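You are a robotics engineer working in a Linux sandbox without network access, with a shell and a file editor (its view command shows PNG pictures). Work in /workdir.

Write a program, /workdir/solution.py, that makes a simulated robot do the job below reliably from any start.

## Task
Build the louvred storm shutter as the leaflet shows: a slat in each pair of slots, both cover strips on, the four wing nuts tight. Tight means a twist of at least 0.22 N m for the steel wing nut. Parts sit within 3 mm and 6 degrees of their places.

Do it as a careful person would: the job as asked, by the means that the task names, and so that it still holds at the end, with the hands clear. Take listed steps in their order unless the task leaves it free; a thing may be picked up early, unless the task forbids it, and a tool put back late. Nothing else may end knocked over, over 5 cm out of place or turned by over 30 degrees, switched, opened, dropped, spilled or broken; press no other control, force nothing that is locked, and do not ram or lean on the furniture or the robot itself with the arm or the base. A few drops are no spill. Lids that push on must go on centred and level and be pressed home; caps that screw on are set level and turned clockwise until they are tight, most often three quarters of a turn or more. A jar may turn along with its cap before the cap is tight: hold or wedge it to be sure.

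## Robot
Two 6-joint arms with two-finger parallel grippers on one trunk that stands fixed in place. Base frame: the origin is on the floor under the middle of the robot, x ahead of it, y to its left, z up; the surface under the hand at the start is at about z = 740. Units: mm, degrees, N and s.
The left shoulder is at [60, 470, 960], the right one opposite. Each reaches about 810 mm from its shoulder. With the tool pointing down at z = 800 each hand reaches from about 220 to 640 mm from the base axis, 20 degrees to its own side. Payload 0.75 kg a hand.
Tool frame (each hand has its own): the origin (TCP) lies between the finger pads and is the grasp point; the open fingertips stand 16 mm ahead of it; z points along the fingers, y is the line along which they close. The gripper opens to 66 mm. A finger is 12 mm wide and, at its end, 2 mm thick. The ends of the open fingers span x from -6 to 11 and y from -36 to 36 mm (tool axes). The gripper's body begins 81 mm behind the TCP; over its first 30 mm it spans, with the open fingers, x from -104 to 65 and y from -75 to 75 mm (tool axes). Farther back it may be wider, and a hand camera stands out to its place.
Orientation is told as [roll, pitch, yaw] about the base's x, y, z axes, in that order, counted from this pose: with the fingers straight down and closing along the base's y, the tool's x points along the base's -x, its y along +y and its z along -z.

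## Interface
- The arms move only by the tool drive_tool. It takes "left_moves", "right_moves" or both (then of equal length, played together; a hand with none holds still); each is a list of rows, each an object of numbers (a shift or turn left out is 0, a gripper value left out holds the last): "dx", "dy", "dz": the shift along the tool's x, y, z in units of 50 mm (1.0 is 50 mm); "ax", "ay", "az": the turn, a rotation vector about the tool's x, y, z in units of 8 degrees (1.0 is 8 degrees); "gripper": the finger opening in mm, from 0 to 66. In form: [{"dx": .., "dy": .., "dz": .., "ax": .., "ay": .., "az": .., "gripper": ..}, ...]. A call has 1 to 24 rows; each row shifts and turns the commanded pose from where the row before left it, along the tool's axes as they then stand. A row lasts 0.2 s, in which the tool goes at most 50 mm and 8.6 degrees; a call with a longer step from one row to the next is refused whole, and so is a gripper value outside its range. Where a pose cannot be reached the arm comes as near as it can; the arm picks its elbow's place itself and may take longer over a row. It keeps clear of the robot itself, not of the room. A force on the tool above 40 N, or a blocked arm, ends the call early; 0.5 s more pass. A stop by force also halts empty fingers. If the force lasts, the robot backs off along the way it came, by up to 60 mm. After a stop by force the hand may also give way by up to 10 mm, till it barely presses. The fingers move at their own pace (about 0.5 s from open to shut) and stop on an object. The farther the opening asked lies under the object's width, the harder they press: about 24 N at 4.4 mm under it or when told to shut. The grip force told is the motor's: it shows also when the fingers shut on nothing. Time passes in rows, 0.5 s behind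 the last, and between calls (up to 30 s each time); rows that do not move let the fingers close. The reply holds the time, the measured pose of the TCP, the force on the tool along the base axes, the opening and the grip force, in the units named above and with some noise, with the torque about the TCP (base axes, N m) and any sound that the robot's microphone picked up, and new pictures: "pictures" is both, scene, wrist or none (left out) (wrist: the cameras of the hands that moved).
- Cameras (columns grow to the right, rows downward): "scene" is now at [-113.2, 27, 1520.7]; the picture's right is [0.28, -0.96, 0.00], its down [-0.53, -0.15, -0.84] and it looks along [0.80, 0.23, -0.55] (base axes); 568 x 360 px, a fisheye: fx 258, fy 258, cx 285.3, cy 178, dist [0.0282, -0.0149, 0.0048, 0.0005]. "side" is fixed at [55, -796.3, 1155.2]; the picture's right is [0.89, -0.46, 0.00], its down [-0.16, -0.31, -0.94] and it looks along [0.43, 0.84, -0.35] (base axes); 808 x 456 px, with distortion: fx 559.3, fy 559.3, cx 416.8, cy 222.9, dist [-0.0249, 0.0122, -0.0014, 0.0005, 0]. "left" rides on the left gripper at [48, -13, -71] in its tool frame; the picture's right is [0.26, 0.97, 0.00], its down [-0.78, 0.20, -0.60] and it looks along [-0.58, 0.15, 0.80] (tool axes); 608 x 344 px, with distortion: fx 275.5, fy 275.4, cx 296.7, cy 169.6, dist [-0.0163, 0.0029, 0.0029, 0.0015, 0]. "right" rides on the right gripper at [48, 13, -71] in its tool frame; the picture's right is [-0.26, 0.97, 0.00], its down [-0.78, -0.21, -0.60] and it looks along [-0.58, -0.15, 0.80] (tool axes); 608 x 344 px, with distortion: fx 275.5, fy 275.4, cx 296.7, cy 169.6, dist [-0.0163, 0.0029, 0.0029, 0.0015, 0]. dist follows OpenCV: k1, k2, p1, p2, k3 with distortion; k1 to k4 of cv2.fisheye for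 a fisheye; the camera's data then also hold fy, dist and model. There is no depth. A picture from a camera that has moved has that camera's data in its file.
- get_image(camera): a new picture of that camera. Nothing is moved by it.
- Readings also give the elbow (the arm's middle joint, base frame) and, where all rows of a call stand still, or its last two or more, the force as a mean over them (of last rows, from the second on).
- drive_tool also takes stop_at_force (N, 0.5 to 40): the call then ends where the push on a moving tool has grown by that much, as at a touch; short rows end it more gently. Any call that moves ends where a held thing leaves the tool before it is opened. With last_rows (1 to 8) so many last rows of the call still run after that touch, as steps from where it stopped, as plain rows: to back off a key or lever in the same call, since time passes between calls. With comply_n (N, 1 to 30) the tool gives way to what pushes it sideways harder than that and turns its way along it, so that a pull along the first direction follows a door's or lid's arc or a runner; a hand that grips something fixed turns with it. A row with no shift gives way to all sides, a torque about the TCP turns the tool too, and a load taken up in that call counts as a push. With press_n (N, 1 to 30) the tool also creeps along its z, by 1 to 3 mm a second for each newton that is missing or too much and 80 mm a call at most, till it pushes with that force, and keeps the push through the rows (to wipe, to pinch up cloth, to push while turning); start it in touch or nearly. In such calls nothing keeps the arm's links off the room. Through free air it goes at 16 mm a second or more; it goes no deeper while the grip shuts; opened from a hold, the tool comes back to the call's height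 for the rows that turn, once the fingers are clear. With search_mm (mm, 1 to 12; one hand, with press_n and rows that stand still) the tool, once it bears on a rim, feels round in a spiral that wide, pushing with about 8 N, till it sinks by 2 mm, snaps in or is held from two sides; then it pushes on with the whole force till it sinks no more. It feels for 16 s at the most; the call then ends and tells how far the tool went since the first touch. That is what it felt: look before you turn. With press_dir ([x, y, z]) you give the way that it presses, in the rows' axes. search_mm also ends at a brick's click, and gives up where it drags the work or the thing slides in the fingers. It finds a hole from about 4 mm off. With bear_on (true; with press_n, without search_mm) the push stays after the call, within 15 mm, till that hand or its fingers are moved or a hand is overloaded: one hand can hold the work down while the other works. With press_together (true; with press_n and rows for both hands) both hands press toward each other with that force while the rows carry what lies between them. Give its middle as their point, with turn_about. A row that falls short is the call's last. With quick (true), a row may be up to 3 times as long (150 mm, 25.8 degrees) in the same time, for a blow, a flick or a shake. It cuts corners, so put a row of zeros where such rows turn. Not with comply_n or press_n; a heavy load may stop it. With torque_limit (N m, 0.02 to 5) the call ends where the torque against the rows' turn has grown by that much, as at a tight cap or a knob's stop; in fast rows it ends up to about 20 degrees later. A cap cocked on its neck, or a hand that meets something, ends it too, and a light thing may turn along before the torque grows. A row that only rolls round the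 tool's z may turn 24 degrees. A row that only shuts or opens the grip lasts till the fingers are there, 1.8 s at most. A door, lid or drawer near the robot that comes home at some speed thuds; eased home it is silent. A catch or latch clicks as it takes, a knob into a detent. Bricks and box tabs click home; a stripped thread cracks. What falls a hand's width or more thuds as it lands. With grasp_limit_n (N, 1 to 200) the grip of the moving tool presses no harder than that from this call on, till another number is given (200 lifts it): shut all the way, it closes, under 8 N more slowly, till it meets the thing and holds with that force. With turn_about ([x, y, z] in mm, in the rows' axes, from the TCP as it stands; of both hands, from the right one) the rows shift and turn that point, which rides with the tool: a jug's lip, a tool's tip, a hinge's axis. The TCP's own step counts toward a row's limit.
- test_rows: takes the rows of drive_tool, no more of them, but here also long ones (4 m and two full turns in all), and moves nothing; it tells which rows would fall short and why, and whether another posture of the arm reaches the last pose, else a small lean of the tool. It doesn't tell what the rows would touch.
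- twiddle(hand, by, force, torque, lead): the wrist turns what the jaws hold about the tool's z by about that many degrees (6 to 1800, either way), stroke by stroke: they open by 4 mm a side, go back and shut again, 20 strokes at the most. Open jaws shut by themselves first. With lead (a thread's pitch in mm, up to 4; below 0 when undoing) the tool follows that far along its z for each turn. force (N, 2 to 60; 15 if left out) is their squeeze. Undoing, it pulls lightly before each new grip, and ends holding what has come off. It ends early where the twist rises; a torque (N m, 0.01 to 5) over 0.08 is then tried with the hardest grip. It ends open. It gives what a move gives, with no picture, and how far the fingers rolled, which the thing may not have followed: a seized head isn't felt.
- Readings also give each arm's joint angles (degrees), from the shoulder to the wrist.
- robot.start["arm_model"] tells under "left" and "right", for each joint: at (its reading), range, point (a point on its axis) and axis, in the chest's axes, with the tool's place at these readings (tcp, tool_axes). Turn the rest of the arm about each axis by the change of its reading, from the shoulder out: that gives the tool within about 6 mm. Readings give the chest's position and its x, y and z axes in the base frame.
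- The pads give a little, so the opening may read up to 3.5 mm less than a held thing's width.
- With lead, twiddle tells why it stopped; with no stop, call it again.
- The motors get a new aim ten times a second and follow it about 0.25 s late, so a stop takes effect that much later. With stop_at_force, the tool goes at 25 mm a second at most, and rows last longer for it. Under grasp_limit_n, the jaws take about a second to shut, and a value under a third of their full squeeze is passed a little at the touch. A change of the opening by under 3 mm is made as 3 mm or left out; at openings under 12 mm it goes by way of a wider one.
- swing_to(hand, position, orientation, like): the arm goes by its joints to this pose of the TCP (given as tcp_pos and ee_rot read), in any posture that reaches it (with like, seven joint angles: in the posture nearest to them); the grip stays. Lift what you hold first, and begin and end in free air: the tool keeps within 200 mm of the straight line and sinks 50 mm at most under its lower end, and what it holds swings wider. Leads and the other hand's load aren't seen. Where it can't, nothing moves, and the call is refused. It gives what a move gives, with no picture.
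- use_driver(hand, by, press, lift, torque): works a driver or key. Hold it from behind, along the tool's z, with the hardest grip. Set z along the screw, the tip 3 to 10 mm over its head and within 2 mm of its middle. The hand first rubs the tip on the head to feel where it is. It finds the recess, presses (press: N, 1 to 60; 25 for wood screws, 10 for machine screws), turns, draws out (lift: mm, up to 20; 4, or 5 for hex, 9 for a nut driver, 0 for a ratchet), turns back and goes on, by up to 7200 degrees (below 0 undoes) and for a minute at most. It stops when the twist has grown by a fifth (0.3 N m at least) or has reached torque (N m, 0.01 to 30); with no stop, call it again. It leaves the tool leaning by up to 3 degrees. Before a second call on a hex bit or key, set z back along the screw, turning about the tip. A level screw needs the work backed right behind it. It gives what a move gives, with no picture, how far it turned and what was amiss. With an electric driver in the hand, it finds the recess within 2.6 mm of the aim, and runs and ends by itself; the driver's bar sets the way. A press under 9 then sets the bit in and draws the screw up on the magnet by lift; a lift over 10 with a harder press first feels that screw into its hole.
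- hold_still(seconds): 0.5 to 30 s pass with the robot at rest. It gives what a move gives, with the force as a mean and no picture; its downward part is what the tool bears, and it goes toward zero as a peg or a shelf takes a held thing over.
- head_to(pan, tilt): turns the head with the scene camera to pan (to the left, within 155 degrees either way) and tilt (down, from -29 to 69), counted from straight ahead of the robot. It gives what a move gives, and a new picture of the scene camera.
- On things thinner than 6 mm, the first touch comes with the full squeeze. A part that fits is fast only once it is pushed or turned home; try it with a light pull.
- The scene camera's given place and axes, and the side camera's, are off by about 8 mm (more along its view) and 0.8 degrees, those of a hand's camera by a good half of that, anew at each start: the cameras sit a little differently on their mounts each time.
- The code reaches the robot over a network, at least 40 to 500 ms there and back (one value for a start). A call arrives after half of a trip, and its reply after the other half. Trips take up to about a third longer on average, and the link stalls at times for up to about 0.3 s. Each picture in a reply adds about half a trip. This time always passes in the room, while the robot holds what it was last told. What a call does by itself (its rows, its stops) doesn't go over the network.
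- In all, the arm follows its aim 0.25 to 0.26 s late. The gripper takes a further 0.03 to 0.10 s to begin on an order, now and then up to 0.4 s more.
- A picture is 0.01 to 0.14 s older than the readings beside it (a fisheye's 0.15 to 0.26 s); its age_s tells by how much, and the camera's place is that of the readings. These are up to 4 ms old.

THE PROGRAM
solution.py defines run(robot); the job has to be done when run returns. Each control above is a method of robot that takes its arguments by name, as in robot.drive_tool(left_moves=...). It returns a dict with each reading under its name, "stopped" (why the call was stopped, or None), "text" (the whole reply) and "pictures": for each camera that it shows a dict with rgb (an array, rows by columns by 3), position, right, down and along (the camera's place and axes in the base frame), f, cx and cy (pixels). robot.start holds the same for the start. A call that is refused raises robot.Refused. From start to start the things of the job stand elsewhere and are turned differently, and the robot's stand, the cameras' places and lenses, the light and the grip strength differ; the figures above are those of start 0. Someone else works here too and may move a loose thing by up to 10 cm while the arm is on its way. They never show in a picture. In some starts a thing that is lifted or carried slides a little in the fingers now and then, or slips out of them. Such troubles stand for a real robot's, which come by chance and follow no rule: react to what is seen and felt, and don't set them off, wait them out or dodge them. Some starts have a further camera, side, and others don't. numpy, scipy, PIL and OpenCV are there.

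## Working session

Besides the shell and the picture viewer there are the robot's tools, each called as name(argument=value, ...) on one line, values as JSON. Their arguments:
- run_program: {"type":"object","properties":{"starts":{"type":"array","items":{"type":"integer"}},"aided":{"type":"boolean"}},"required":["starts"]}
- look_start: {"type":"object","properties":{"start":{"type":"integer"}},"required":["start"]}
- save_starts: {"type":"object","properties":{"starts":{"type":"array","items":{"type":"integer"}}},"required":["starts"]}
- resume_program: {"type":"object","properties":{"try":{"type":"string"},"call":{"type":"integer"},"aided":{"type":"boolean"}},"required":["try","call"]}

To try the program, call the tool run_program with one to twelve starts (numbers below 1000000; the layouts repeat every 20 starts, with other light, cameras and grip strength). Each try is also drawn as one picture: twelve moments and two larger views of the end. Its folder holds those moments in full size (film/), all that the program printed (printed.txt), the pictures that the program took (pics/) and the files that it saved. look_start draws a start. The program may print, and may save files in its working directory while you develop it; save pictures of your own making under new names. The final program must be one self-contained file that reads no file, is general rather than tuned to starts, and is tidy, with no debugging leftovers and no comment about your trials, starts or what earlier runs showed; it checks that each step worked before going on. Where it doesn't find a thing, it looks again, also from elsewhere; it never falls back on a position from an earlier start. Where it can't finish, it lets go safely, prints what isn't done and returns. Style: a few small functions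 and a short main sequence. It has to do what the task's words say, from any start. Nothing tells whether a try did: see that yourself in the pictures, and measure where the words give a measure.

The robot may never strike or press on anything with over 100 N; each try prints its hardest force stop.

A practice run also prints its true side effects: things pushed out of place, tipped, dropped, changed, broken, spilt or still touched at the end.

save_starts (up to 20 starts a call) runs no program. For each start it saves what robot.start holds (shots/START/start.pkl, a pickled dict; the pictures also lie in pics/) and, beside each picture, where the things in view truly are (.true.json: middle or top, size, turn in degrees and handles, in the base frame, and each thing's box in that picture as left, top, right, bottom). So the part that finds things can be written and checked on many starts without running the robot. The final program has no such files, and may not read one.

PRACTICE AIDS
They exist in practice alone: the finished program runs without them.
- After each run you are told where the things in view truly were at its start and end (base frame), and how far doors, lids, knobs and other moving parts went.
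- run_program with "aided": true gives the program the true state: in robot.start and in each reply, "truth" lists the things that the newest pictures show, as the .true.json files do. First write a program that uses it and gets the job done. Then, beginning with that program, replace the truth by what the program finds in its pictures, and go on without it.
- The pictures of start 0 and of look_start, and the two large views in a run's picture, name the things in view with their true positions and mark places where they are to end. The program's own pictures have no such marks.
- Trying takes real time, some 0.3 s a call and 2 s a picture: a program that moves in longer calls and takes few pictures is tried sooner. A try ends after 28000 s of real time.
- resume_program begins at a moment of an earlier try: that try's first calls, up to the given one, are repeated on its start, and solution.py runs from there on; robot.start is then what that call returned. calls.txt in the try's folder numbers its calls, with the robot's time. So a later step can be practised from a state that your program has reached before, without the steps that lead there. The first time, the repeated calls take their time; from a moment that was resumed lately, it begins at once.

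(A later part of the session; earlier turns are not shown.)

```bash
cd /workdir && ls && wc -l src/*.py && cat src/a_base.py src/b_parts.py src/c_vision.py
```

```text
__pycache__
crop.py
dev.py
fits.pkl
lib0.py
ls_starts.py
mont.py
pics
runs
shots
solution.py
src
src_v0
start0
t1.py
t10.py
t11.py
t12.py
t13.py
t14.py
t15.py
t16.py
t17.py
t18.py
t19.py
t2.py
t20.py
t3.py
t4.py
t5.py
t6.py
t7.py
t8.py
t9.py
truth.py
v
vis0.py
   83 src/a_base.py
   74 src/b_parts.py
  203 src/c_vision.py
  215 src/d_arm.py
  111 src/e_calib.py
  158 src/f_bench.py
   12 src/z_main.py
  856 total
import functools

import cv2
import numpy as np
from numpy.linalg import inv, norm
from scipy.optimize import least_squares


class Failed(Exception):
    """A step did not work."""


# ---------------------------------------------------------------- geometry

X, Y, Z = np.eye(3)


def shift(x=0.0, y=0.0, z=0.0):
    pose = np.eye(4)
    pose[:3, 3] = x, y, z
    return pose


def turn(vector):
    """The pose that turns by a rotation vector, in degrees."""
    pose = np.eye(4)
    pose[:3, :3] = cv2.Rodrigues(np.radians(np.asarray(vector, float)))[0]
    return pose


def twist(six):
    return shift(*six[:3]) @ turn(six[3:])


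def untwist(pose):
    """The shift and the rotation vector of a pose."""
    r = pose[:3, :3]
    sine = np.array([r[2, 1] - r[1, 2], r[0, 2] - r[2, 0], r[1, 0] - r[0, 1]]) / 2
    angle = np.arctan2(norm(sine), (np.trace(r) - 1) / 2)
    vector = sine / np.sinc(angle / np.pi) if angle < 3 else cv2.Rodrigues(r.copy())[0].ravel()
    return np.r_[pose[:3, 3], np.degrees(vector)]


def apply(pose, points):
    return np.asarray(points, float) @ pose[:3, :3].T + pose[:3, 3]


def between(a, b, part):
    return a @ twist(untwist(inv(a) @ b) * part)


def unit(vectors):
    return vectors / (norm(vectors, axis=-1, keepdims=True) + 1e-9)


def heading(vector):
    return np.degrees(np.arctan2(vector[1], vector[0]))


def wrap(angle, period=360):
    return (angle + period / 2) % period - period / 2


def grid(low, high, step):
    axes = [np.linspace(a, b, int(np.ceil((b - a) / step)) + 1) for a, b in zip(low, high)]
    return np.stack(np.meshgrid(*axes, indexing="ij"), -1).reshape(-1, len(axes))


def cloud(boxes, step=16):
    return np.concatenate([grid(low, high, step) for low, high in boxes])


def gap(points, things):
    """The least distance from points to things, each a pose and its boxes (low corner, high corner)."""
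    least = np.inf
    for pose, boxes in things:
        local = apply(inv(pose), points)
        for low, high in boxes:
            least = min(least, np.square(np.maximum(low - local, local - high).clip(0)).sum(1).min())
    return np.sqrt(least)


DOWN = turn(180 * Y)


# ---------------------------------------------------------------- the parts
# The world's origin lies on the table under the middle of the shutter frame: x ahead, y to the left, z up.

TABLE = 740
FRAME_TOP = 43.3
FRAME_BARS = [((90, -184, 0), (126, 184, FRAME_TOP)), ((-126, -184, 0), (-90, 184, FRAME_TOP)),
              ((-126, 158, 0), (126, 184, FRAME_TOP)), ((-126, -184, 0), (126, -158, FRAME_TOP))]
NUT_HALF = np.array([((3.5, -5, 0), (7, 5, 12)), ((-5, 3.5, 0), (5, 7, 12)), ((7, -2, 8), (19, 2, 13)), ((14, -2, 13), (18, 2, 19))])
NUT_BOXES = [*NUT_HALF, *np.sort(NUT_HALF * (-1, -1, 1), axis=1)]
SLOTS = [126 - 36 * i for i in range(8)]
STRIP_TOP, STUD_TOP = 55.3, 63.5
STUDS = [(108, 120), (108, -120), (-108, 120), (-108, -120)]
LEAFLET_BOXES = [((0.46 * z - 8, -216, z), (210, 216, z + 35)) for z in range(0, 280, 35)]
BEHIND_THE_FRAME = (shift(185) @ turn(25 * Y), [((0, -280, 0), (200, 280, 320))])
TEAL, WHITE, YELLOW, STEEL = (-1, 0.6, 0.4), (0.3, 0.3, 0.4), (0.5, 0.5, -1), (-0.5, 0, 1)


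def frame_edges():
    top, edges = FRAME_TOP, []
    for s in (1, -1):
        edges += [((126 * s, -184, top), (126 * s, 184, top), Z, s * X), ((-126, 184 * s, top), (126, 184 * s, top), Z, s * Y),
                  ((126 * s, -140, 0), (126 * s, 140, 0), -Z, s * X), ((-80, 184 * s, 0), (80, 184 * s, 0), -Z, s * Y),
                  ((-90, 158.1 * s, top), (90, 158.1 * s, top), Z, -s * Y), ((-90, 158.1 * s, 0), (90, 158.1 * s, 0), -Z, -s * Y),
                  ((90 * s, -158, 0), (90 * s, 158, 0), -Z, -s * X)]
        tooth = 158
        for y in SLOTS:
            left, right = y - 12.7, y - 25.6
            edges += [((90 * s, tooth, top), (90 * s, left, top), Z, -s * X),
                      ((100.2 * s, left, top), (100.2 * s, right, top), Z, -s * X),
                      ((90 * s, left, top), (100.2 * s, left, top), Z, -Y)]
            tooth = right
    return edges


def box_edges(low, high):
    edges = []
    for axis in range(3):
        i, j = (axis + 1) % 3, (axis + 2) % 3
        for side_i, side_j in ((1, 1), (1, -1), (-1, 1), (-1, -1)):
            first, second = side_i * np.eye(3)[i], side_j * np.eye(3)[j]
            start = np.where(first + second > 0, high, low)
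            edges.append((start, np.where(np.eye(3)[axis], high, start), first, second))
    return edges


def ring_edges(middle, radius, angles=range(0, 360, 30)):
    """The rim of a level disc or, with a radius below zero, of a hole."""
    rays = [turn(angle * Z)[:3, :2].T for angle in angles]
    return [(middle + radius * out - along, middle + radius * out + along, Z, out) for out, along in rays]


def slat_edges():
    """The slat's edges are rounded, so they show a little inside its box."""
    return box_edges((-98.5, -3, -23.3), (98.5, 3, 23.3))


def strip_edges():
    return box_edges((-184, -18, 0), (184, 18, 12)) + ring_edges(12 * Z + 120 * X, -4.6) + ring_edges(12 * Z - 120 * X, -4.6)


def nut_edges():
    edges = ring_edges(12 * Z, -4.15) + ring_edges(12 * Z, 7.2, [a + b for a in (0, 180) for b in range(30, 151, 15)])
    for s in (1, -1):
        ridge = np.array([(7.5 * s, 0, 13.2), (11 * s, 0, 17.7), (16 * s, 0, 20), (19 * s, 0, 18)])
        edges += [(a + 2 * out, b + 2 * out, np.cross(b - a, s * Y), out) for a, b in zip(ridge, ridge[1:]) for out in (Y, -Y)]
        edges += [(ridge[-1] - 2 * Y, ridge[-1] + 2 * Y, Z + 0.6 * s * X, s * X)]
    return edges


def leaflet_edges():
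    face, foot, slope = turn(25 * Y)[:3, :3] @ -X, 4 * Z, turn(25 * Y)[:3, :3] @ Z
    return [(foot - 208 * Y, foot + 208 * Y, face, -slope)] + [(foot + 208 * out, foot + 208 * out + 150 * slope, face, out) for out in (Y, -Y)]


# ---------------------------------------------------------------- pictures


class View:
    """A picture, with the pose of its camera in the world."""

    def __init__(self, picture, pose):
        self.lens, self.pose = picture, pose
        self.rgb = cv2.GaussianBlur(picture["rgb"].astype(np.float32), (0, 0), 0.7)
        self.height, self.width = self.rgb.shape[:2]
        soft = cv2.GaussianBlur(self.rgb, (0, 0), 1.2)
        most, least = soft.max(2), soft.min(2)
        black = ((most < 85) & (most - least < 0.3 * most + 2)).astype(np.uint8)
        block = np.ones((5, 5))
        self.covered = cv2.dilate(cv2.morphologyEx(black, cv2.MORPH_OPEN, block), block)

    def project(self, points):
        """Pixels of world points; what lies far out of view lands outside the picture."""
        p, lens, k = apply(inv(self.pose), points), self.lens, self.lens["dist"]
        x, y = (p[..., i] / np.maximum(p[..., 2], 1e-3) for i in (0, 1))
        r2 = x * x + y * y + 1e-12
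        if lens["model"] == "fisheye":
            t = np.arctan(np.sqrt(r2))
            gain = t * (1 + k[0] * t**2 + k[1] * t**4 + k[2] * t**6 + k[3] * t**8) / np.sqrt(r2)
            u, v = x * gain, y * gain
        else:
            near = r2 < 4
            r2 = np.minimum(r2, 4)
            gain = 1 + k[0] * r2 + k[1] * r2**2 + k[4] * r2**3
            u = x * gain + near * (2 * k[2] * x * y + k[3] * (r2 + 2 * x * x))
            v = y * gain + near * (2 * k[3] * x * y + k[2] * (r2 + 2 * y * y))
        return np.stack([u * lens["f"] + lens["cx"], v * lens["fy"] + lens["cy"]], -1).clip(-5e3, 5e3)

    def inside(self, pixels, margin=3):
        return np.all((pixels > margin) & (pixels < np.array([self.width, self.height]) - 1 - margin), -1)

    def shows(self, point):
        pixel = self.project(point)
        return self.inside(pixel) and not self.covered[int(pixel[1]), int(pixel[0])]

    def against_table(self):
        """How much bluer and how much brighter than the brown table each pixel is, as logarithms."""
        red, green, blue = np.moveaxis(np.log(self.rgb + 5), 2, 0)
        brown = (self.covered == 0) & (blue < red - 0.2) & (green < red - 0.15)
        return [image - (np.median(image[brown]) if brown.any() else 0) for image in (blue - red, green)]


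def sample(image, pixels):
    u, v = pixels[..., 0].astype(np.float32), pixels[..., 1].astype(np.float32)
    return cv2.remap(image, u, v, cv2.INTER_LINEAR, borderMode=cv2.BORDER_REPLICATE)


def told_pose(picture):
    """The camera's pose in the base frame, as the picture tells it."""
    u, _, vt = np.linalg.svd(np.c_[picture["right"], picture["down"], picture["along"]])
    pose = shift(*picture["position"])
    pose[:3, :3] = u @ vt
    return pose


def hidden(eye, points, boxes):
    """Which points a box (low corner, high corner) hides from the eye."""
    ray = points - eye + 1e-9
    low, high = np.moveaxis(np.array(boxes, float), 1, 0)[:, :, None]
    a, b = (low + 0.8 - eye) / ray, (high - 0.8 - eye) / ray
    enter, leave = np.minimum(a, b).max(2), np.maximum(a, b).min(2)
    return ((enter < leave) & (enter < 1) & (enter > 0)).any(0)


class Model:
    """A part as points on its edges, each with the edge's direction and the normals of its two faces."""

    def __init__(self, edges, boxes, colour, step=4):
        rows = []
        for a, b, *normals in np.array(edges, float):
            length = norm(b - a)
            count = max(1, round(length / step))
            trim = min(2.0, 0.3 * length) / length
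            parts = np.linspace(trim, 1 - trim, count) if count > 1 else [0.5]
            rows += [[a + (b - a) * t, (b - a) / length, *unit(np.array(normals))] for t in parts]
        self.points, self.along, self.first, self.second = np.moveaxis(np.array(rows), 1, 0)
        self.crosswise = abs(self.along[:, 0]) < 0.7
        self.boxes, self.colour = boxes, np.array(colour, np.float32)

    def visible(self, view, pose, screens=()):
        """The edge points in view, with the direction on the part that leads into their brighter face."""
        eye = apply(inv(pose), view.pose[:3, 3])
        sight = unit(eye - self.points)
        facing = np.array([(sight * n).sum(1) for n in (self.first, self.second)])
        world = apply(pose, self.points)
        seen = (facing.max(0) > 0.1) & view.inside(view.project(world))
        for screen_pose, boxes in [(pose, self.boxes), *screens]:
            seen[seen] = ~hidden(apply(inv(screen_pose), view.pose[:3, 3]), apply(inv(screen_pose), world[seen]), boxes)
        light = np.where(facing > 0.03, [self.first @ pose[2, :3], self.second @ pose[2, :3]], -9)
        seen &= abs(light[0] - light[1]) > 0.3
        first_wins = (light[0] > light[1])[:, None]
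        own, other = np.where(first_wins, self.first, self.second), np.where(first_wins, self.second, self.first)
        return seen, own * (own * other).sum(1, keepdims=True) - other

    def match(self, view, pose, reach, screens=()):
        """For each edge point in view: its index, and the pixel, normal and weight of an edge within reach pixels."""
        seen, inward = self.visible(view, pose, screens)
        points = self.points[seen]
        if not len(points):
            return np.zeros(0, int), np.zeros((0, 2)), np.zeros((0, 2)), np.zeros(0)
        pixels = view.project(apply(pose, points))
        along = unit(view.project(apply(pose, points + 0.3 * self.along[seen])) - pixels)
        normal = along[:, ::-1] * [-1, 1]
        normal *= np.sign(((view.project(apply(pose, points + 0.3 * inward[seen])) - pixels) * normal).sum(1))[:, None]
        steps = np.arange(-reach - 1, reach + 1.01, 0.5)
        line = pixels[:, None] + steps[:, None] * normal[:, None]
        profile = sum(sample(view.rgb, line + k * along[:, None]) for k in (-1, 0, 1)) / 3
        slope, steps = profile[:, 2:] - profile[:, :-2], steps[1:-1]
        strength = np.minimum(norm(slope, axis=2), 6 * slope @ self.colour).clip(0)
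        covered = sample(view.covered, line)[:, 1:-1] > 0
        peak = (strength >= np.roll(strength, 1, 1)) & (strength > np.roll(strength, -1, 1)) & (strength > 3) & ~covered
        peak[:, [0, -1]] = False
        score = np.sqrt(strength) * peak * np.exp(-0.5 * (steps / reach) ** 2)
        row, best = np.arange(len(points)), score.argmax(1).clip(1, len(steps) - 2)
        a, b, c = (strength[row, best + k] for k in (-1, 0, 1))
        offset = steps[best] + 0.5 * np.clip(0.5 * (a - c) / np.minimum(a - 2 * b + c, -1e-6), -0.5, 0.5)
        weight, free = np.minimum(b / 12, 1) * (score[row, best] > 0), ~covered[:, len(steps) // 2]
        return np.flatnonzero(seen)[free], (pixels + offset[:, None] * normal)[free], normal[free], weight[free]

    def fit(self, views, pose, spread, reaches=(12, 8, 5, 3, 2.5), screens=(), about=np.eye(4), nudge=np.zeros(6)):
        """The pose that lays the edges on the pictures; spread is how far each freedom of the frame about may be off."""
        prior, moved = 1 / np.square(np.asarray(spread, float) + 1e-4), twist(nudge)
        start, back = pose @ about, inv(about)
        for reach in reaches:
            matches = [self.match(view, start @ moved @ back, reach, screens) for view in views]
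            index, weight = (np.concatenate([m[k] for m in matches]) for k in (0, 3))

            def misfit(by):
                points = apply(start @ by @ back, self.points)
                return np.concatenate([((v.project(points[m[0]]) - m[1]) * m[2]).sum(1) for v, m in zip(views, matches)])

            error = misfit(moved)
            slopes = np.stack([(misfit(moved @ twist(0.01 * e)) - error) / 0.01 for e in np.eye(6)], 1)
            for _ in range(3):
                weighted = slopes.T * weight / (1 + (4 * error / reach) ** 2) ** 2
                information = weighted @ slopes
                pull = weighted @ error + prior * untwist(moved)
                moved = moved @ twist(-np.linalg.solve(information + np.diag(prior), pull))
                error = misfit(moved)
        hit, crosswise = (abs(error) < 1.2) & (weight > 0), self.crosswise[index]
        share = min(hit[crosswise == way].sum() / max((crosswise == way).sum(), 10) for way in set(self.crosswise))
        return Fit(start @ moved @ back, hit.sum(), share, information)

    def search(self, views, pose, spread, tries=12, **options):
        """The best of fits that begin here and there within the spread."""
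        nudges = np.random.default_rng(0).normal(size=(tries, 6)) * spread
        best = self.fit(views, pose, spread, **options)
        for nudge in nudges:
            if best.share > 0.8:
                break
            best = max(best, self.fit(views, pose, spread, nudge=nudge, **options), key=lambda fit: fit.hits * fit.share)
        return best

    def outline(self, view, pose, scale):
        """The part's shape in a picture shrunk by scale."""
        mask = np.zeros((round(view.height * scale), round(view.width * scale)), np.uint8)
        for low, high in self.boxes:
            points = apply(pose, grid(low, high, 20))
            local = apply(inv(view.pose), points)
            points = points[(local[:, 2] > 10) & (abs(local[:, :2]).max(1) < 2 * local[:, 2])]
            if len(points) > 2:
                corners = np.round(((view.project(points) + 0.5) * scale - 0.5) * 16).astype(np.int32)
                cv2.fillConvexPoly(mask, cv2.convexHull(corners), 1, cv2.LINE_8, 4)
        return mask.astype(np.float32)


class Fit:
    """A fitted pose, the number and share of edge points that bear it out, and how firmly they fix it."""

    def __init__(self, pose, hits, share, information):
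        self.pose, self.hits, self.share, self.information = pose, hits, share, information


def mosaic(views, images, low, high, z, step):
    """Images of the views laid on the level plane z, rows along x and columns along y; near views count most."""
    x, y = np.meshgrid(np.arange(low[0], high[0], step), np.arange(low[1], high[1], step), indexing="ij")
    places, total, weights = np.stack([x, y, np.full(x.shape, z)], -1), 0, 1e-6
    for view, image in zip(views, images):
        pixels = view.project(places)
        weight = view.inside(pixels, 0) * (sample(view.covered, pixels) == 0) * (300 / norm(places - view.pose[:3, 3], axis=2)) ** 4
        total, weights = total + weight * sample(np.float32(image), pixels), weights + weight
    return np.float32(total / weights)


def best_places(image, template, angles):
    """The peaks (score, row and column, angle) at which the template covers the image, the best first."""
    size, best, turned = int(np.hypot(*template.shape)) | 1, np.full(image.shape, -1e9), np.zeros(image.shape)
    for angle in angles:
        matrix = cv2.getRotationMatrix2D(((template.shape[1] - 1) / 2, (template.shape[0] - 1) / 2), float(angle), 1)
        matrix[:, 2] += (size - np.array(template.shape[::-1])) / 2
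        cover = cv2.filter2D(image, -1, cv2.warpAffine(template, matrix, (size, size)), borderType=cv2.BORDER_CONSTANT)
        turned[cover > best] = angle
        best = np.maximum(best, cover)
    peaks = np.argwhere(best >= cv2.dilate(best, np.ones((13, 13))))
    found = [(best[tuple(p)] / template.clip(0).sum(), p, turned[tuple(p)]) for p in peaks]
    return sorted(found, key=lambda peak: -peak[0])
```

```bash
cd /workdir && cat src/d_arm.py src/e_calib.py
```

```text
# ---------------------------------------------------------------- the arms

UPPER_ARM, UPPER_ARM_SET, FOREARM, HAND = 305.85, 11.22, 300.05, 199.7
LOWEST, HIGHEST = np.array([-120, -60, 23, -150, 16, -172]), np.array([120, 69.5, 165, 150, 121, 172])
FRICTION = np.array([0.22, 0.55, 0.3, 0.15, 0.2, 0.3])
HAND_BODY = [((-22, -76, -102), (22, 76, -72)), ((20, -25, -94), (66, 25, -66)),
             ((-110, -24, -155), (-30, 24, -92)), ((-38, -32, -230), (25, 32, -100))]
BODY_POINTS = cloud(HAND_BODY)
FOREARM_BOX = ((-35, -35, -FOREARM), (35, 35, 20))
STAND = [((-300, -480, -220), (132, 480, -122)), ((-80, -80, -122), (80, 80, 60))]
FINGERTIP = DOWN @ shift(-3.5, 0, -16)
CRUISE = 100


def finger_boxes(opening):
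    depths, boxes = (16, 13, 9, 4, -2, -12, -25, -40, -72), []
    for front, back in zip(depths, depths[1:]):
        low, high, thick = (np.interp(-back, (-16, 12, 40, 72), v) for v in ((-1.5, -12, -23, -33), (8.5, 16, 24, 33), (2, 15, 27, 27)))
        boxes += [((low, y, back), (high, y + thick, front)) for y in (opening / 2, -opening / 2 - thick)]
    return boxes


@functools.lru_cache(None)
def finger_points(opening):
    return cloud(finger_boxes(opening))


def forward(q):
    """The tool's pose, seen from the shoulder, at six joint angles."""
    elbow = turn(q[0] * Z) @ turn((q[1] + UPPER_ARM_SET) * Y) @ shift(z=UPPER_ARM)
    wrist = elbow @ turn((q[2] - UPPER_ARM_SET) * Y) @ shift(z=FOREARM)
    return wrist @ turn(q[3] * Z) @ turn(q[4] * Y) @ turn(q[5] * Z) @ shift(z=HAND)


def inverse(pose):
    """The joint angles, elbow up, for a pose seen from the shoulder; the arm stretches where it is too short."""
    wrist = pose[:3, 3] - HAND * pose[:3, 2]
    d = norm(wrist)
    slope = np.degrees(np.arccos(wrist[2] / d))
    upper = slope - np.degrees(np.arccos(min(1, (UPPER_ARM**2 + d * d - FOREARM**2) / (2 * UPPER_ARM * d))))
    fore = slope + np.degrees(np.arccos(min(1, (FOREARM**2 + d * d - UPPER_ARM**2) / (2 * FOREARM * d))))
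    r = (turn(heading(wrist) * Z) @ turn(fore * Y)).T @ pose
    return np.array([heading(wrist), upper - UPPER_ARM_SET, fore - upper + UPPER_ARM_SET,
                     heading(r[:2, 2]), np.degrees(np.arccos(np.clip(r[2, 2], -1, 1))), heading((-r[2, 0], r[2, 1]))])


def sag(q):
    """How far the arm's weight bends each joint from its command."""
    upper, fore = np.sin(np.radians([q[1] + UPPER_ARM_SET, q[1] + q[2]]))
    return np.array([0, 1.2 * upper + 0.7 * fore, 0, 0, 0, 0])


class Arm:
    """One arm, commanded by joint angles. Its true pose is the reading corrected by base, zero and mount."""

    def __init__(self, robot, name):
        self.robot, self.name = robot, name
        self.side = 1 if name == "left" else -1
        self.shoulder = shift(60, 470 * self.side, 960)
        self.base, self.zero = self.shoulder, np.zeros(6)
        self.read(robot.start)
        self.mount = inv(self.shoulder @ forward(self.q)) @ told_pose(robot.start["pictures"][name])
        self.command, self.bias = self.q, sag(self.q)
        self.rest_posture = np.array([20 * self.side, -25, 105, 0, 95, 0.0])
        self.other, self.load, self.held, self.leaflet = None, None, None, BEHIND_THE_FRAME

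    def read(self, reply):
        self.reply = reply
        roll, pitch, yaw = reply[self.name + "_ee_rot"]
        told = shift(*reply[self.name + "_tcp_pos"]) @ turn(yaw * Z) @ turn(pitch * Y) @ turn(roll * X) @ DOWN
        self.q = inverse(inv(self.shoulder) @ told)
        self.opening, self.grip_force = reply[self.name + "_opening"], reply[self.name + "_grip_force"]
        self.force = np.array(reply[self.name + "_contact_force"])

    def pose_at(self, q):
        return self.base @ forward(q + self.zero)

    def joints_for(self, pose):
        return inverse(inv(self.base) @ pose) - self.zero

    @property
    def pose(self):
        return self.pose_at(self.q)

    def slack(self, pose):
        """The degrees left to the nearest joint limit at this pose; below zero it is out of reach."""
        q = self.joints_for(pose)
        return min((q - LOWEST).min(), (HIGHEST - q).min())

    def send(self, commands, gripper=None, **options):
        """Plays joint commands, one to a row."""
        poses = [forward(c) for c in [self.command, *commands]]
        steps = [untwist(inv(a) @ b) / np.repeat([50, 8], 3) for a, b in zip(poses, poses[1:])]
        rows = [dict(zip(("dx", "dy", "dz", "ax", "ay", "az"), step.tolist())) for step in steps]
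        if gripper is not None:
            rows[0]["gripper"] = float(gripper)
        for i in range(0, len(rows), 24):
            self.read(self.robot.drive_tool(**{self.name + "_moves": rows[i:i + 24]}, **options))
            if self.reply["stopped"]:
                self.command = self.q - sag(self.q) + self.bias
                return False
        self.command = commands[-1]
        return True

    def follow(self, path, lead=0.0, **options):
        """Runs through joint angles, each commanded ahead by the sag and the friction that it will meet."""
        commands, before = [], self.q
        for q in np.clip(path, LOWEST - 2, HIGHEST + 2):
            commands.append(q - sag(q) + self.bias + FRICTION * np.tanh((q - before) / 0.05) + lead)
            before = q
        rows, last = [], self.command
        for command in commands:
            count = 1
            while True:
                part = [last + (command - last) * (i + 1) / count for i in range(count)]
                steps = np.array([untwist(inv(forward(a)) @ forward(b)) for a, b in zip([last, *part], part)])
                if norm(steps[:, :3], axis=1).max() < 48 and norm(steps[:, 3:], axis=1).max() < 8.4:
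                    break
                count += 1
            rows, last = rows + part, command
        return self.send(rows, **options)

    def swing(self, pose, **options):
        """Goes to a pose by the joints."""
        return self.follow([self.joints_for(pose)], **options)

    def line(self, pose, step=20, **options):
        """Goes straight to a pose, by step mm a row."""
        start = self.pose
        way = untwist(inv(start) @ pose)
        count = int(max(norm(way[:3]) / step, norm(way[3:]) / 8)) + 1
        return self.follow([self.joints_for(between(start, pose, (i + 1) / count)) for i in range(count)], **options)

    def miss(self, pose, points):
        return norm(apply(self.pose, points) - apply(pose, points), axis=1).max()

    def settle(self, pose, tolerance, points=((0, 0, 12),), tries=14):
        """Nudges each joint across its friction until these points of the tool are within tolerance."""
        target, boost = self.joints_for(pose), np.zeros(6)
        for _ in range(tries):
            if self.miss(pose, points) < tolerance:
                return True
            before, error = self.q, target - self.q
            way, active = np.sign(error), abs(error) > [0.06, 0.06, 0.1, 0.15, 0.15, 0.15]
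            self.send([np.where(active, target + (FRICTION + boost) * way, before) - sag(target) + self.bias])
            moved = active & ((self.q - before) * way > 0.1)
            self.bias = self.bias + 0.7 * moved * (self.command - self.q + sag(target) - FRICTION * way - self.bias)
            boost = np.where(active & ~moved, boost + 0.1, 0)
        return self.miss(pose, points) < tolerance

    def grip(self, opening, **options):
        self.send([self.command] * 2, gripper=opening, **options)
        return self.opening

    def rest(self):
        self.read(self.robot.hold_still(seconds=0.5))

    def look(self):
        self.rest()
        return View(self.robot.get_image(camera=self.name)["pictures"][self.name], self.pose @ self.mount)

    def forearm(self, q):
        return self.pose_at(q) @ inv(turn(q[3] * Z) @ turn(q[4] * Y) @ turn(q[5] * Z) @ shift(z=HAND))

    def shape(self):
        """The hand and the forearm as they stand."""
        return [(self.pose, HAND_BODY + finger_boxes(self.opening)), (self.forearm(self.q), [FOREARM_BOX])]

    def points(self, pose):
        """Points of the hand, and of what it holds, with the tool at this pose."""
        load = [apply(self.held, self.load.kind.cloud)] if self.load else []
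        return apply(pose, np.concatenate([BODY_POINTS, finger_points(round(self.opening)), *load]))

    def tall_things(self):
        load = [(self.other.pose @ self.other.held, self.other.load.kind.boxes)] if self.other.load else []
        return [self.leaflet, (self.base, STAND), (self.other.base, STAND), *self.other.shape(), *load]

    def is_free(self, q, things):
        """Whether, in this posture, the hand is above all that lies on the table and clear of these things."""
        points = self.points(self.pose_at(q))
        return points[:, 2].min() > CRUISE - 10 and gap(np.r_[points, apply(self.forearm(q), cloud([FOREARM_BOX], 70))], things) > 18

    def raised(self, pose):
        """The posture at, or straight above, this pose in which the hand may travel."""
        rise = max(0, CRUISE - self.points(pose)[:, 2].min())
        return self.joints_for(shift(z=rise) @ pose).clip(LOWEST, HIGHEST)

    def route(self, start, goal):
        """Postures by way of which the hand gets freely from one to the other."""
        things, random = self.tall_things(), np.random.default_rng(0)
        for trial in range(150):
            vias = [start + (goal - start) * part for part in np.sort(random.uniform(0, 1, min(trial, 1 + trial % 2)))]
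            vias = [(q + min(1, trial / 30) * random.normal((0, -15, 0, 0, 0, 0), 20) - (0, 6, 0, 0, 0, 0)).clip(LOWEST, HIGHEST) for q in vias]
            legs = [np.linspace(a, b, int(abs(b - a).max() / 3) + 3)[1:] for a, b in zip([start, *vias], [*vias, goal])]
            if all(self.is_free(q, things) for q in random.permutation(np.concatenate(legs)[:-1])):
                return [*vias, goal]
        raise Failed(f"the {self.name} arm finds no free way")

    def travel(self, pose):
        """Goes up, over and down to a pose; an empty other hand gets out of the way first."""
        if not self.other.load and pose is not None:
            self.other.park()
        start = self.raised(self.pose)
        if abs(start - self.q).max() > 1:
            self.line(self.pose_at(start), 15)
        for q in self.route(start, self.rest_posture if pose is None else self.raised(pose)):
            self.follow([q])
        if pose is not None and self.points(pose)[:, 2].min() < CRUISE:
            self.line(pose, 15)

    def park(self):
        if abs(self.q - self.rest_posture).max() > 5:
            self.travel(None)


# ---------------------------------------------------------------- calibration on the frame

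FRAME = Model(frame_edges(), FRAME_BARS, TEAL)
LEAFLET = Model(leaflet_edges(), LEAFLET_BOXES, STEEL, 10)
FREE = (50, 50, 50, 10, 10, 10)


def is_teal(rgb):
    return (rgb @ np.float32(TEAL) > 0.25 * rgb[..., 1] + 2).astype(np.float32)


def find_frame(robot):
    """A view of the head camera, and the frame's pose in the base frame that it shows."""
    for pan, tilt in ((0, 52), (20, 60), (-20, 42)):
        picture = robot.head_to(pan=pan, tilt=tilt)["pictures"]["scene"]
        view = View(picture, told_pose(picture))
        low, step = np.array([100, -600]), 4
        teal = mosaic([view], [is_teal(view.rgb)], low, (900, 600), TABLE + 30, step)
        ring = np.ones((252 // step, 368 // step), np.float32)
        ring[12:-12, 10:-10] = -0.3
        score, middle, yaw = best_places(teal, ring, range(-40, 41, 2))[0]
        if score > 0.5:
            rough = shift(*(low + step * middle), TABLE) @ turn(yaw * Z)
            return view, FRAME.fit([view], rough, (20, 20, 0, 0, 0, 3), (4, 3, 2, 2)).pose
    raise Failed("the frame is not to be seen")


def find_leaflet(view, frame):
    """The room that the leaflet takes up."""
    fit = LEAFLET.search([view], frame @ shift(225), (25, 55, 0, 0, 0, 8), tries=60, reaches=(8, 5, 3, 2))
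    note("leaflet", untwist(inv(frame) @ fit.pose), fit.share)
    return (inv(frame) @ fit.pose, LEAFLET_BOXES) if fit.share > 0.7 else BEHIND_THE_FRAME


def frame_in(view):
    """The frame's fit in a hand camera's picture whose pose may be several degrees off."""
    small = cv2.resize(view.rgb, None, fx=0.25, fy=0.25, interpolation=cv2.INTER_AREA)
    free = cv2.resize(view.covered, small.shape[1::-1], interpolation=cv2.INTER_NEAREST) == 0
    teal, best = np.pad((2 * is_teal(small) - 1) * free, 12), (-np.inf, None)
    for roll in (-6, -3, 0, 3, 6):
        rolled = view.pose @ turn(roll * Z) @ inv(view.pose)
        _, score, _, place = cv2.minMaxLoc(cv2.matchTemplate(teal, FRAME.outline(view, rolled, 0.25), cv2.TM_CCORR))
        if score > best[0]:
            pan, tilt = np.degrees((np.array(place) - 12) * 3.6 / view.lens["f"])
            best = (score, view.pose @ turn((-tilt, pan, 0)) @ inv(view.pose) @ rolled)
    return FRAME.fit([view], best[1], FREE, (14, 10, 7, 5, 3, 2.5, 2.5))


def calibration_postures(arm, count):
    """Postures, as unlike each other as can be, in which the hand's camera has a good view of the frame."""
    random, found = np.random.default_rng(0), []
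    lens = View(arm.robot.start["pictures"][arm.name], None)
    while len(found) < 120:
        roll, pitch, yaw = random.uniform((-50, -35, -130), (50, 40, 130))
        pose = shift(*random.uniform((-260, -300, 130), (20, 300, 270))) @ turn(yaw * Z) @ turn(pitch * Y) @ turn(roll * X) @ DOWN
        lens.pose = pose @ arm.mount
        if arm.slack(pose) > 6 and lens.pose[2, 3] > 170 and (pose - arm.base)[0, 3] > 190:
            pixels = lens.project(FRAME.points[::8])
            if (lens.inside(pixels) & (sample(lens.covered, pixels[None])[0] == 0)).mean() > 0.5:
                found.append(arm.joints_for(pose))
    found = np.array(found)
    scaled, chosen = found / found.std(0), [0]
    while len(chosen) < count:
        chosen.append(norm(scaled[:, None] - scaled[chosen], axis=2).min(1).argmax())
    rest, order = [found[i] for i in chosen], [arm.q]
    while rest:
        order.append(rest.pop(int(np.argmin([abs(q - order[-1]).max() for q in rest]))))
    return order[1:]


def solve_calibration(arm, sightings, base, mount):
    """Fits the arm's base, joint zeros and camera mount to sightings (joints, view, fit); returns their misfits."""
    spread = np.repeat([20, 2, 3, 4, 0.5], [3, 3, 6, 3, 3])
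    floor = np.diag(np.repeat([0.3, 0.05], 3) ** 2)
    cameras = [inv(fit.pose) @ view.pose for _, view, fit in sightings]
    weights = []
    for camera, (_, _, fit) in zip(cameras, sightings):
        carry = np.stack([untwist(inv(camera) @ twist(1e-3 * e) @ camera) * 1e3 for e in np.eye(6)], 1)
        doubt = carry @ inv(fit.information + 1e-4 * np.eye(6)) @ carry.T
        weights.append(np.linalg.cholesky(inv(doubt + floor)).T)

    def misfit(x):
        arm.base, arm.zero, arm.mount = base @ twist(x[:6]), x[6:12], mount @ twist(x[12:])
        errors = [w @ untwist(inv(arm.pose_at(s[0]) @ arm.mount) @ camera) for s, camera, w in zip(sightings, cameras, weights)]
        return np.concatenate([*errors, x / spread])

    solution = least_squares(misfit, np.zeros(18), loss="soft_l1", x_scale=spread, ftol=1e-4)
    return norm(misfit(solution.x)[:-18].reshape(-1, 6), axis=1)


def calibrate(arm):
    """Finds where the hand truly is, from views of the frame in many postures."""
    base, mount, shots = arm.base, arm.mount, []
    for q in calibration_postures(arm, 16):
        arm.travel(arm.pose_at(q))
        view = arm.look()
        shots.append((arm.q, view))
    for sight in (frame_in, frame_in, lambda view: FRAME.fit([view], np.eye(4), FREE, (4, 2.5, 2))):
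        sightings = [(q, view, sight(view)) for q, view in shots]
        good = [s for s in sightings if s[2].share > 0.5 and s[2].hits > 100]
        if len(good) < 3:
            raise Failed(f"the {arm.name} hand's camera does not find the frame")
        misfits = solve_calibration(arm, good, base, mount)
        for q, view in shots:
            view.pose = arm.pose_at(q) @ arm.mount
        note("calib", arm.name, len(good), np.median(misfits), misfits.max())
    note(arm.zero, untwist(inv(base) @ arm.base), untwist(inv(mount) @ arm.mount))
    if np.median(misfits) > 4 or len(good) < 8:
        raise Failed(f"the {arm.name} arm's views of the frame do not agree")
```

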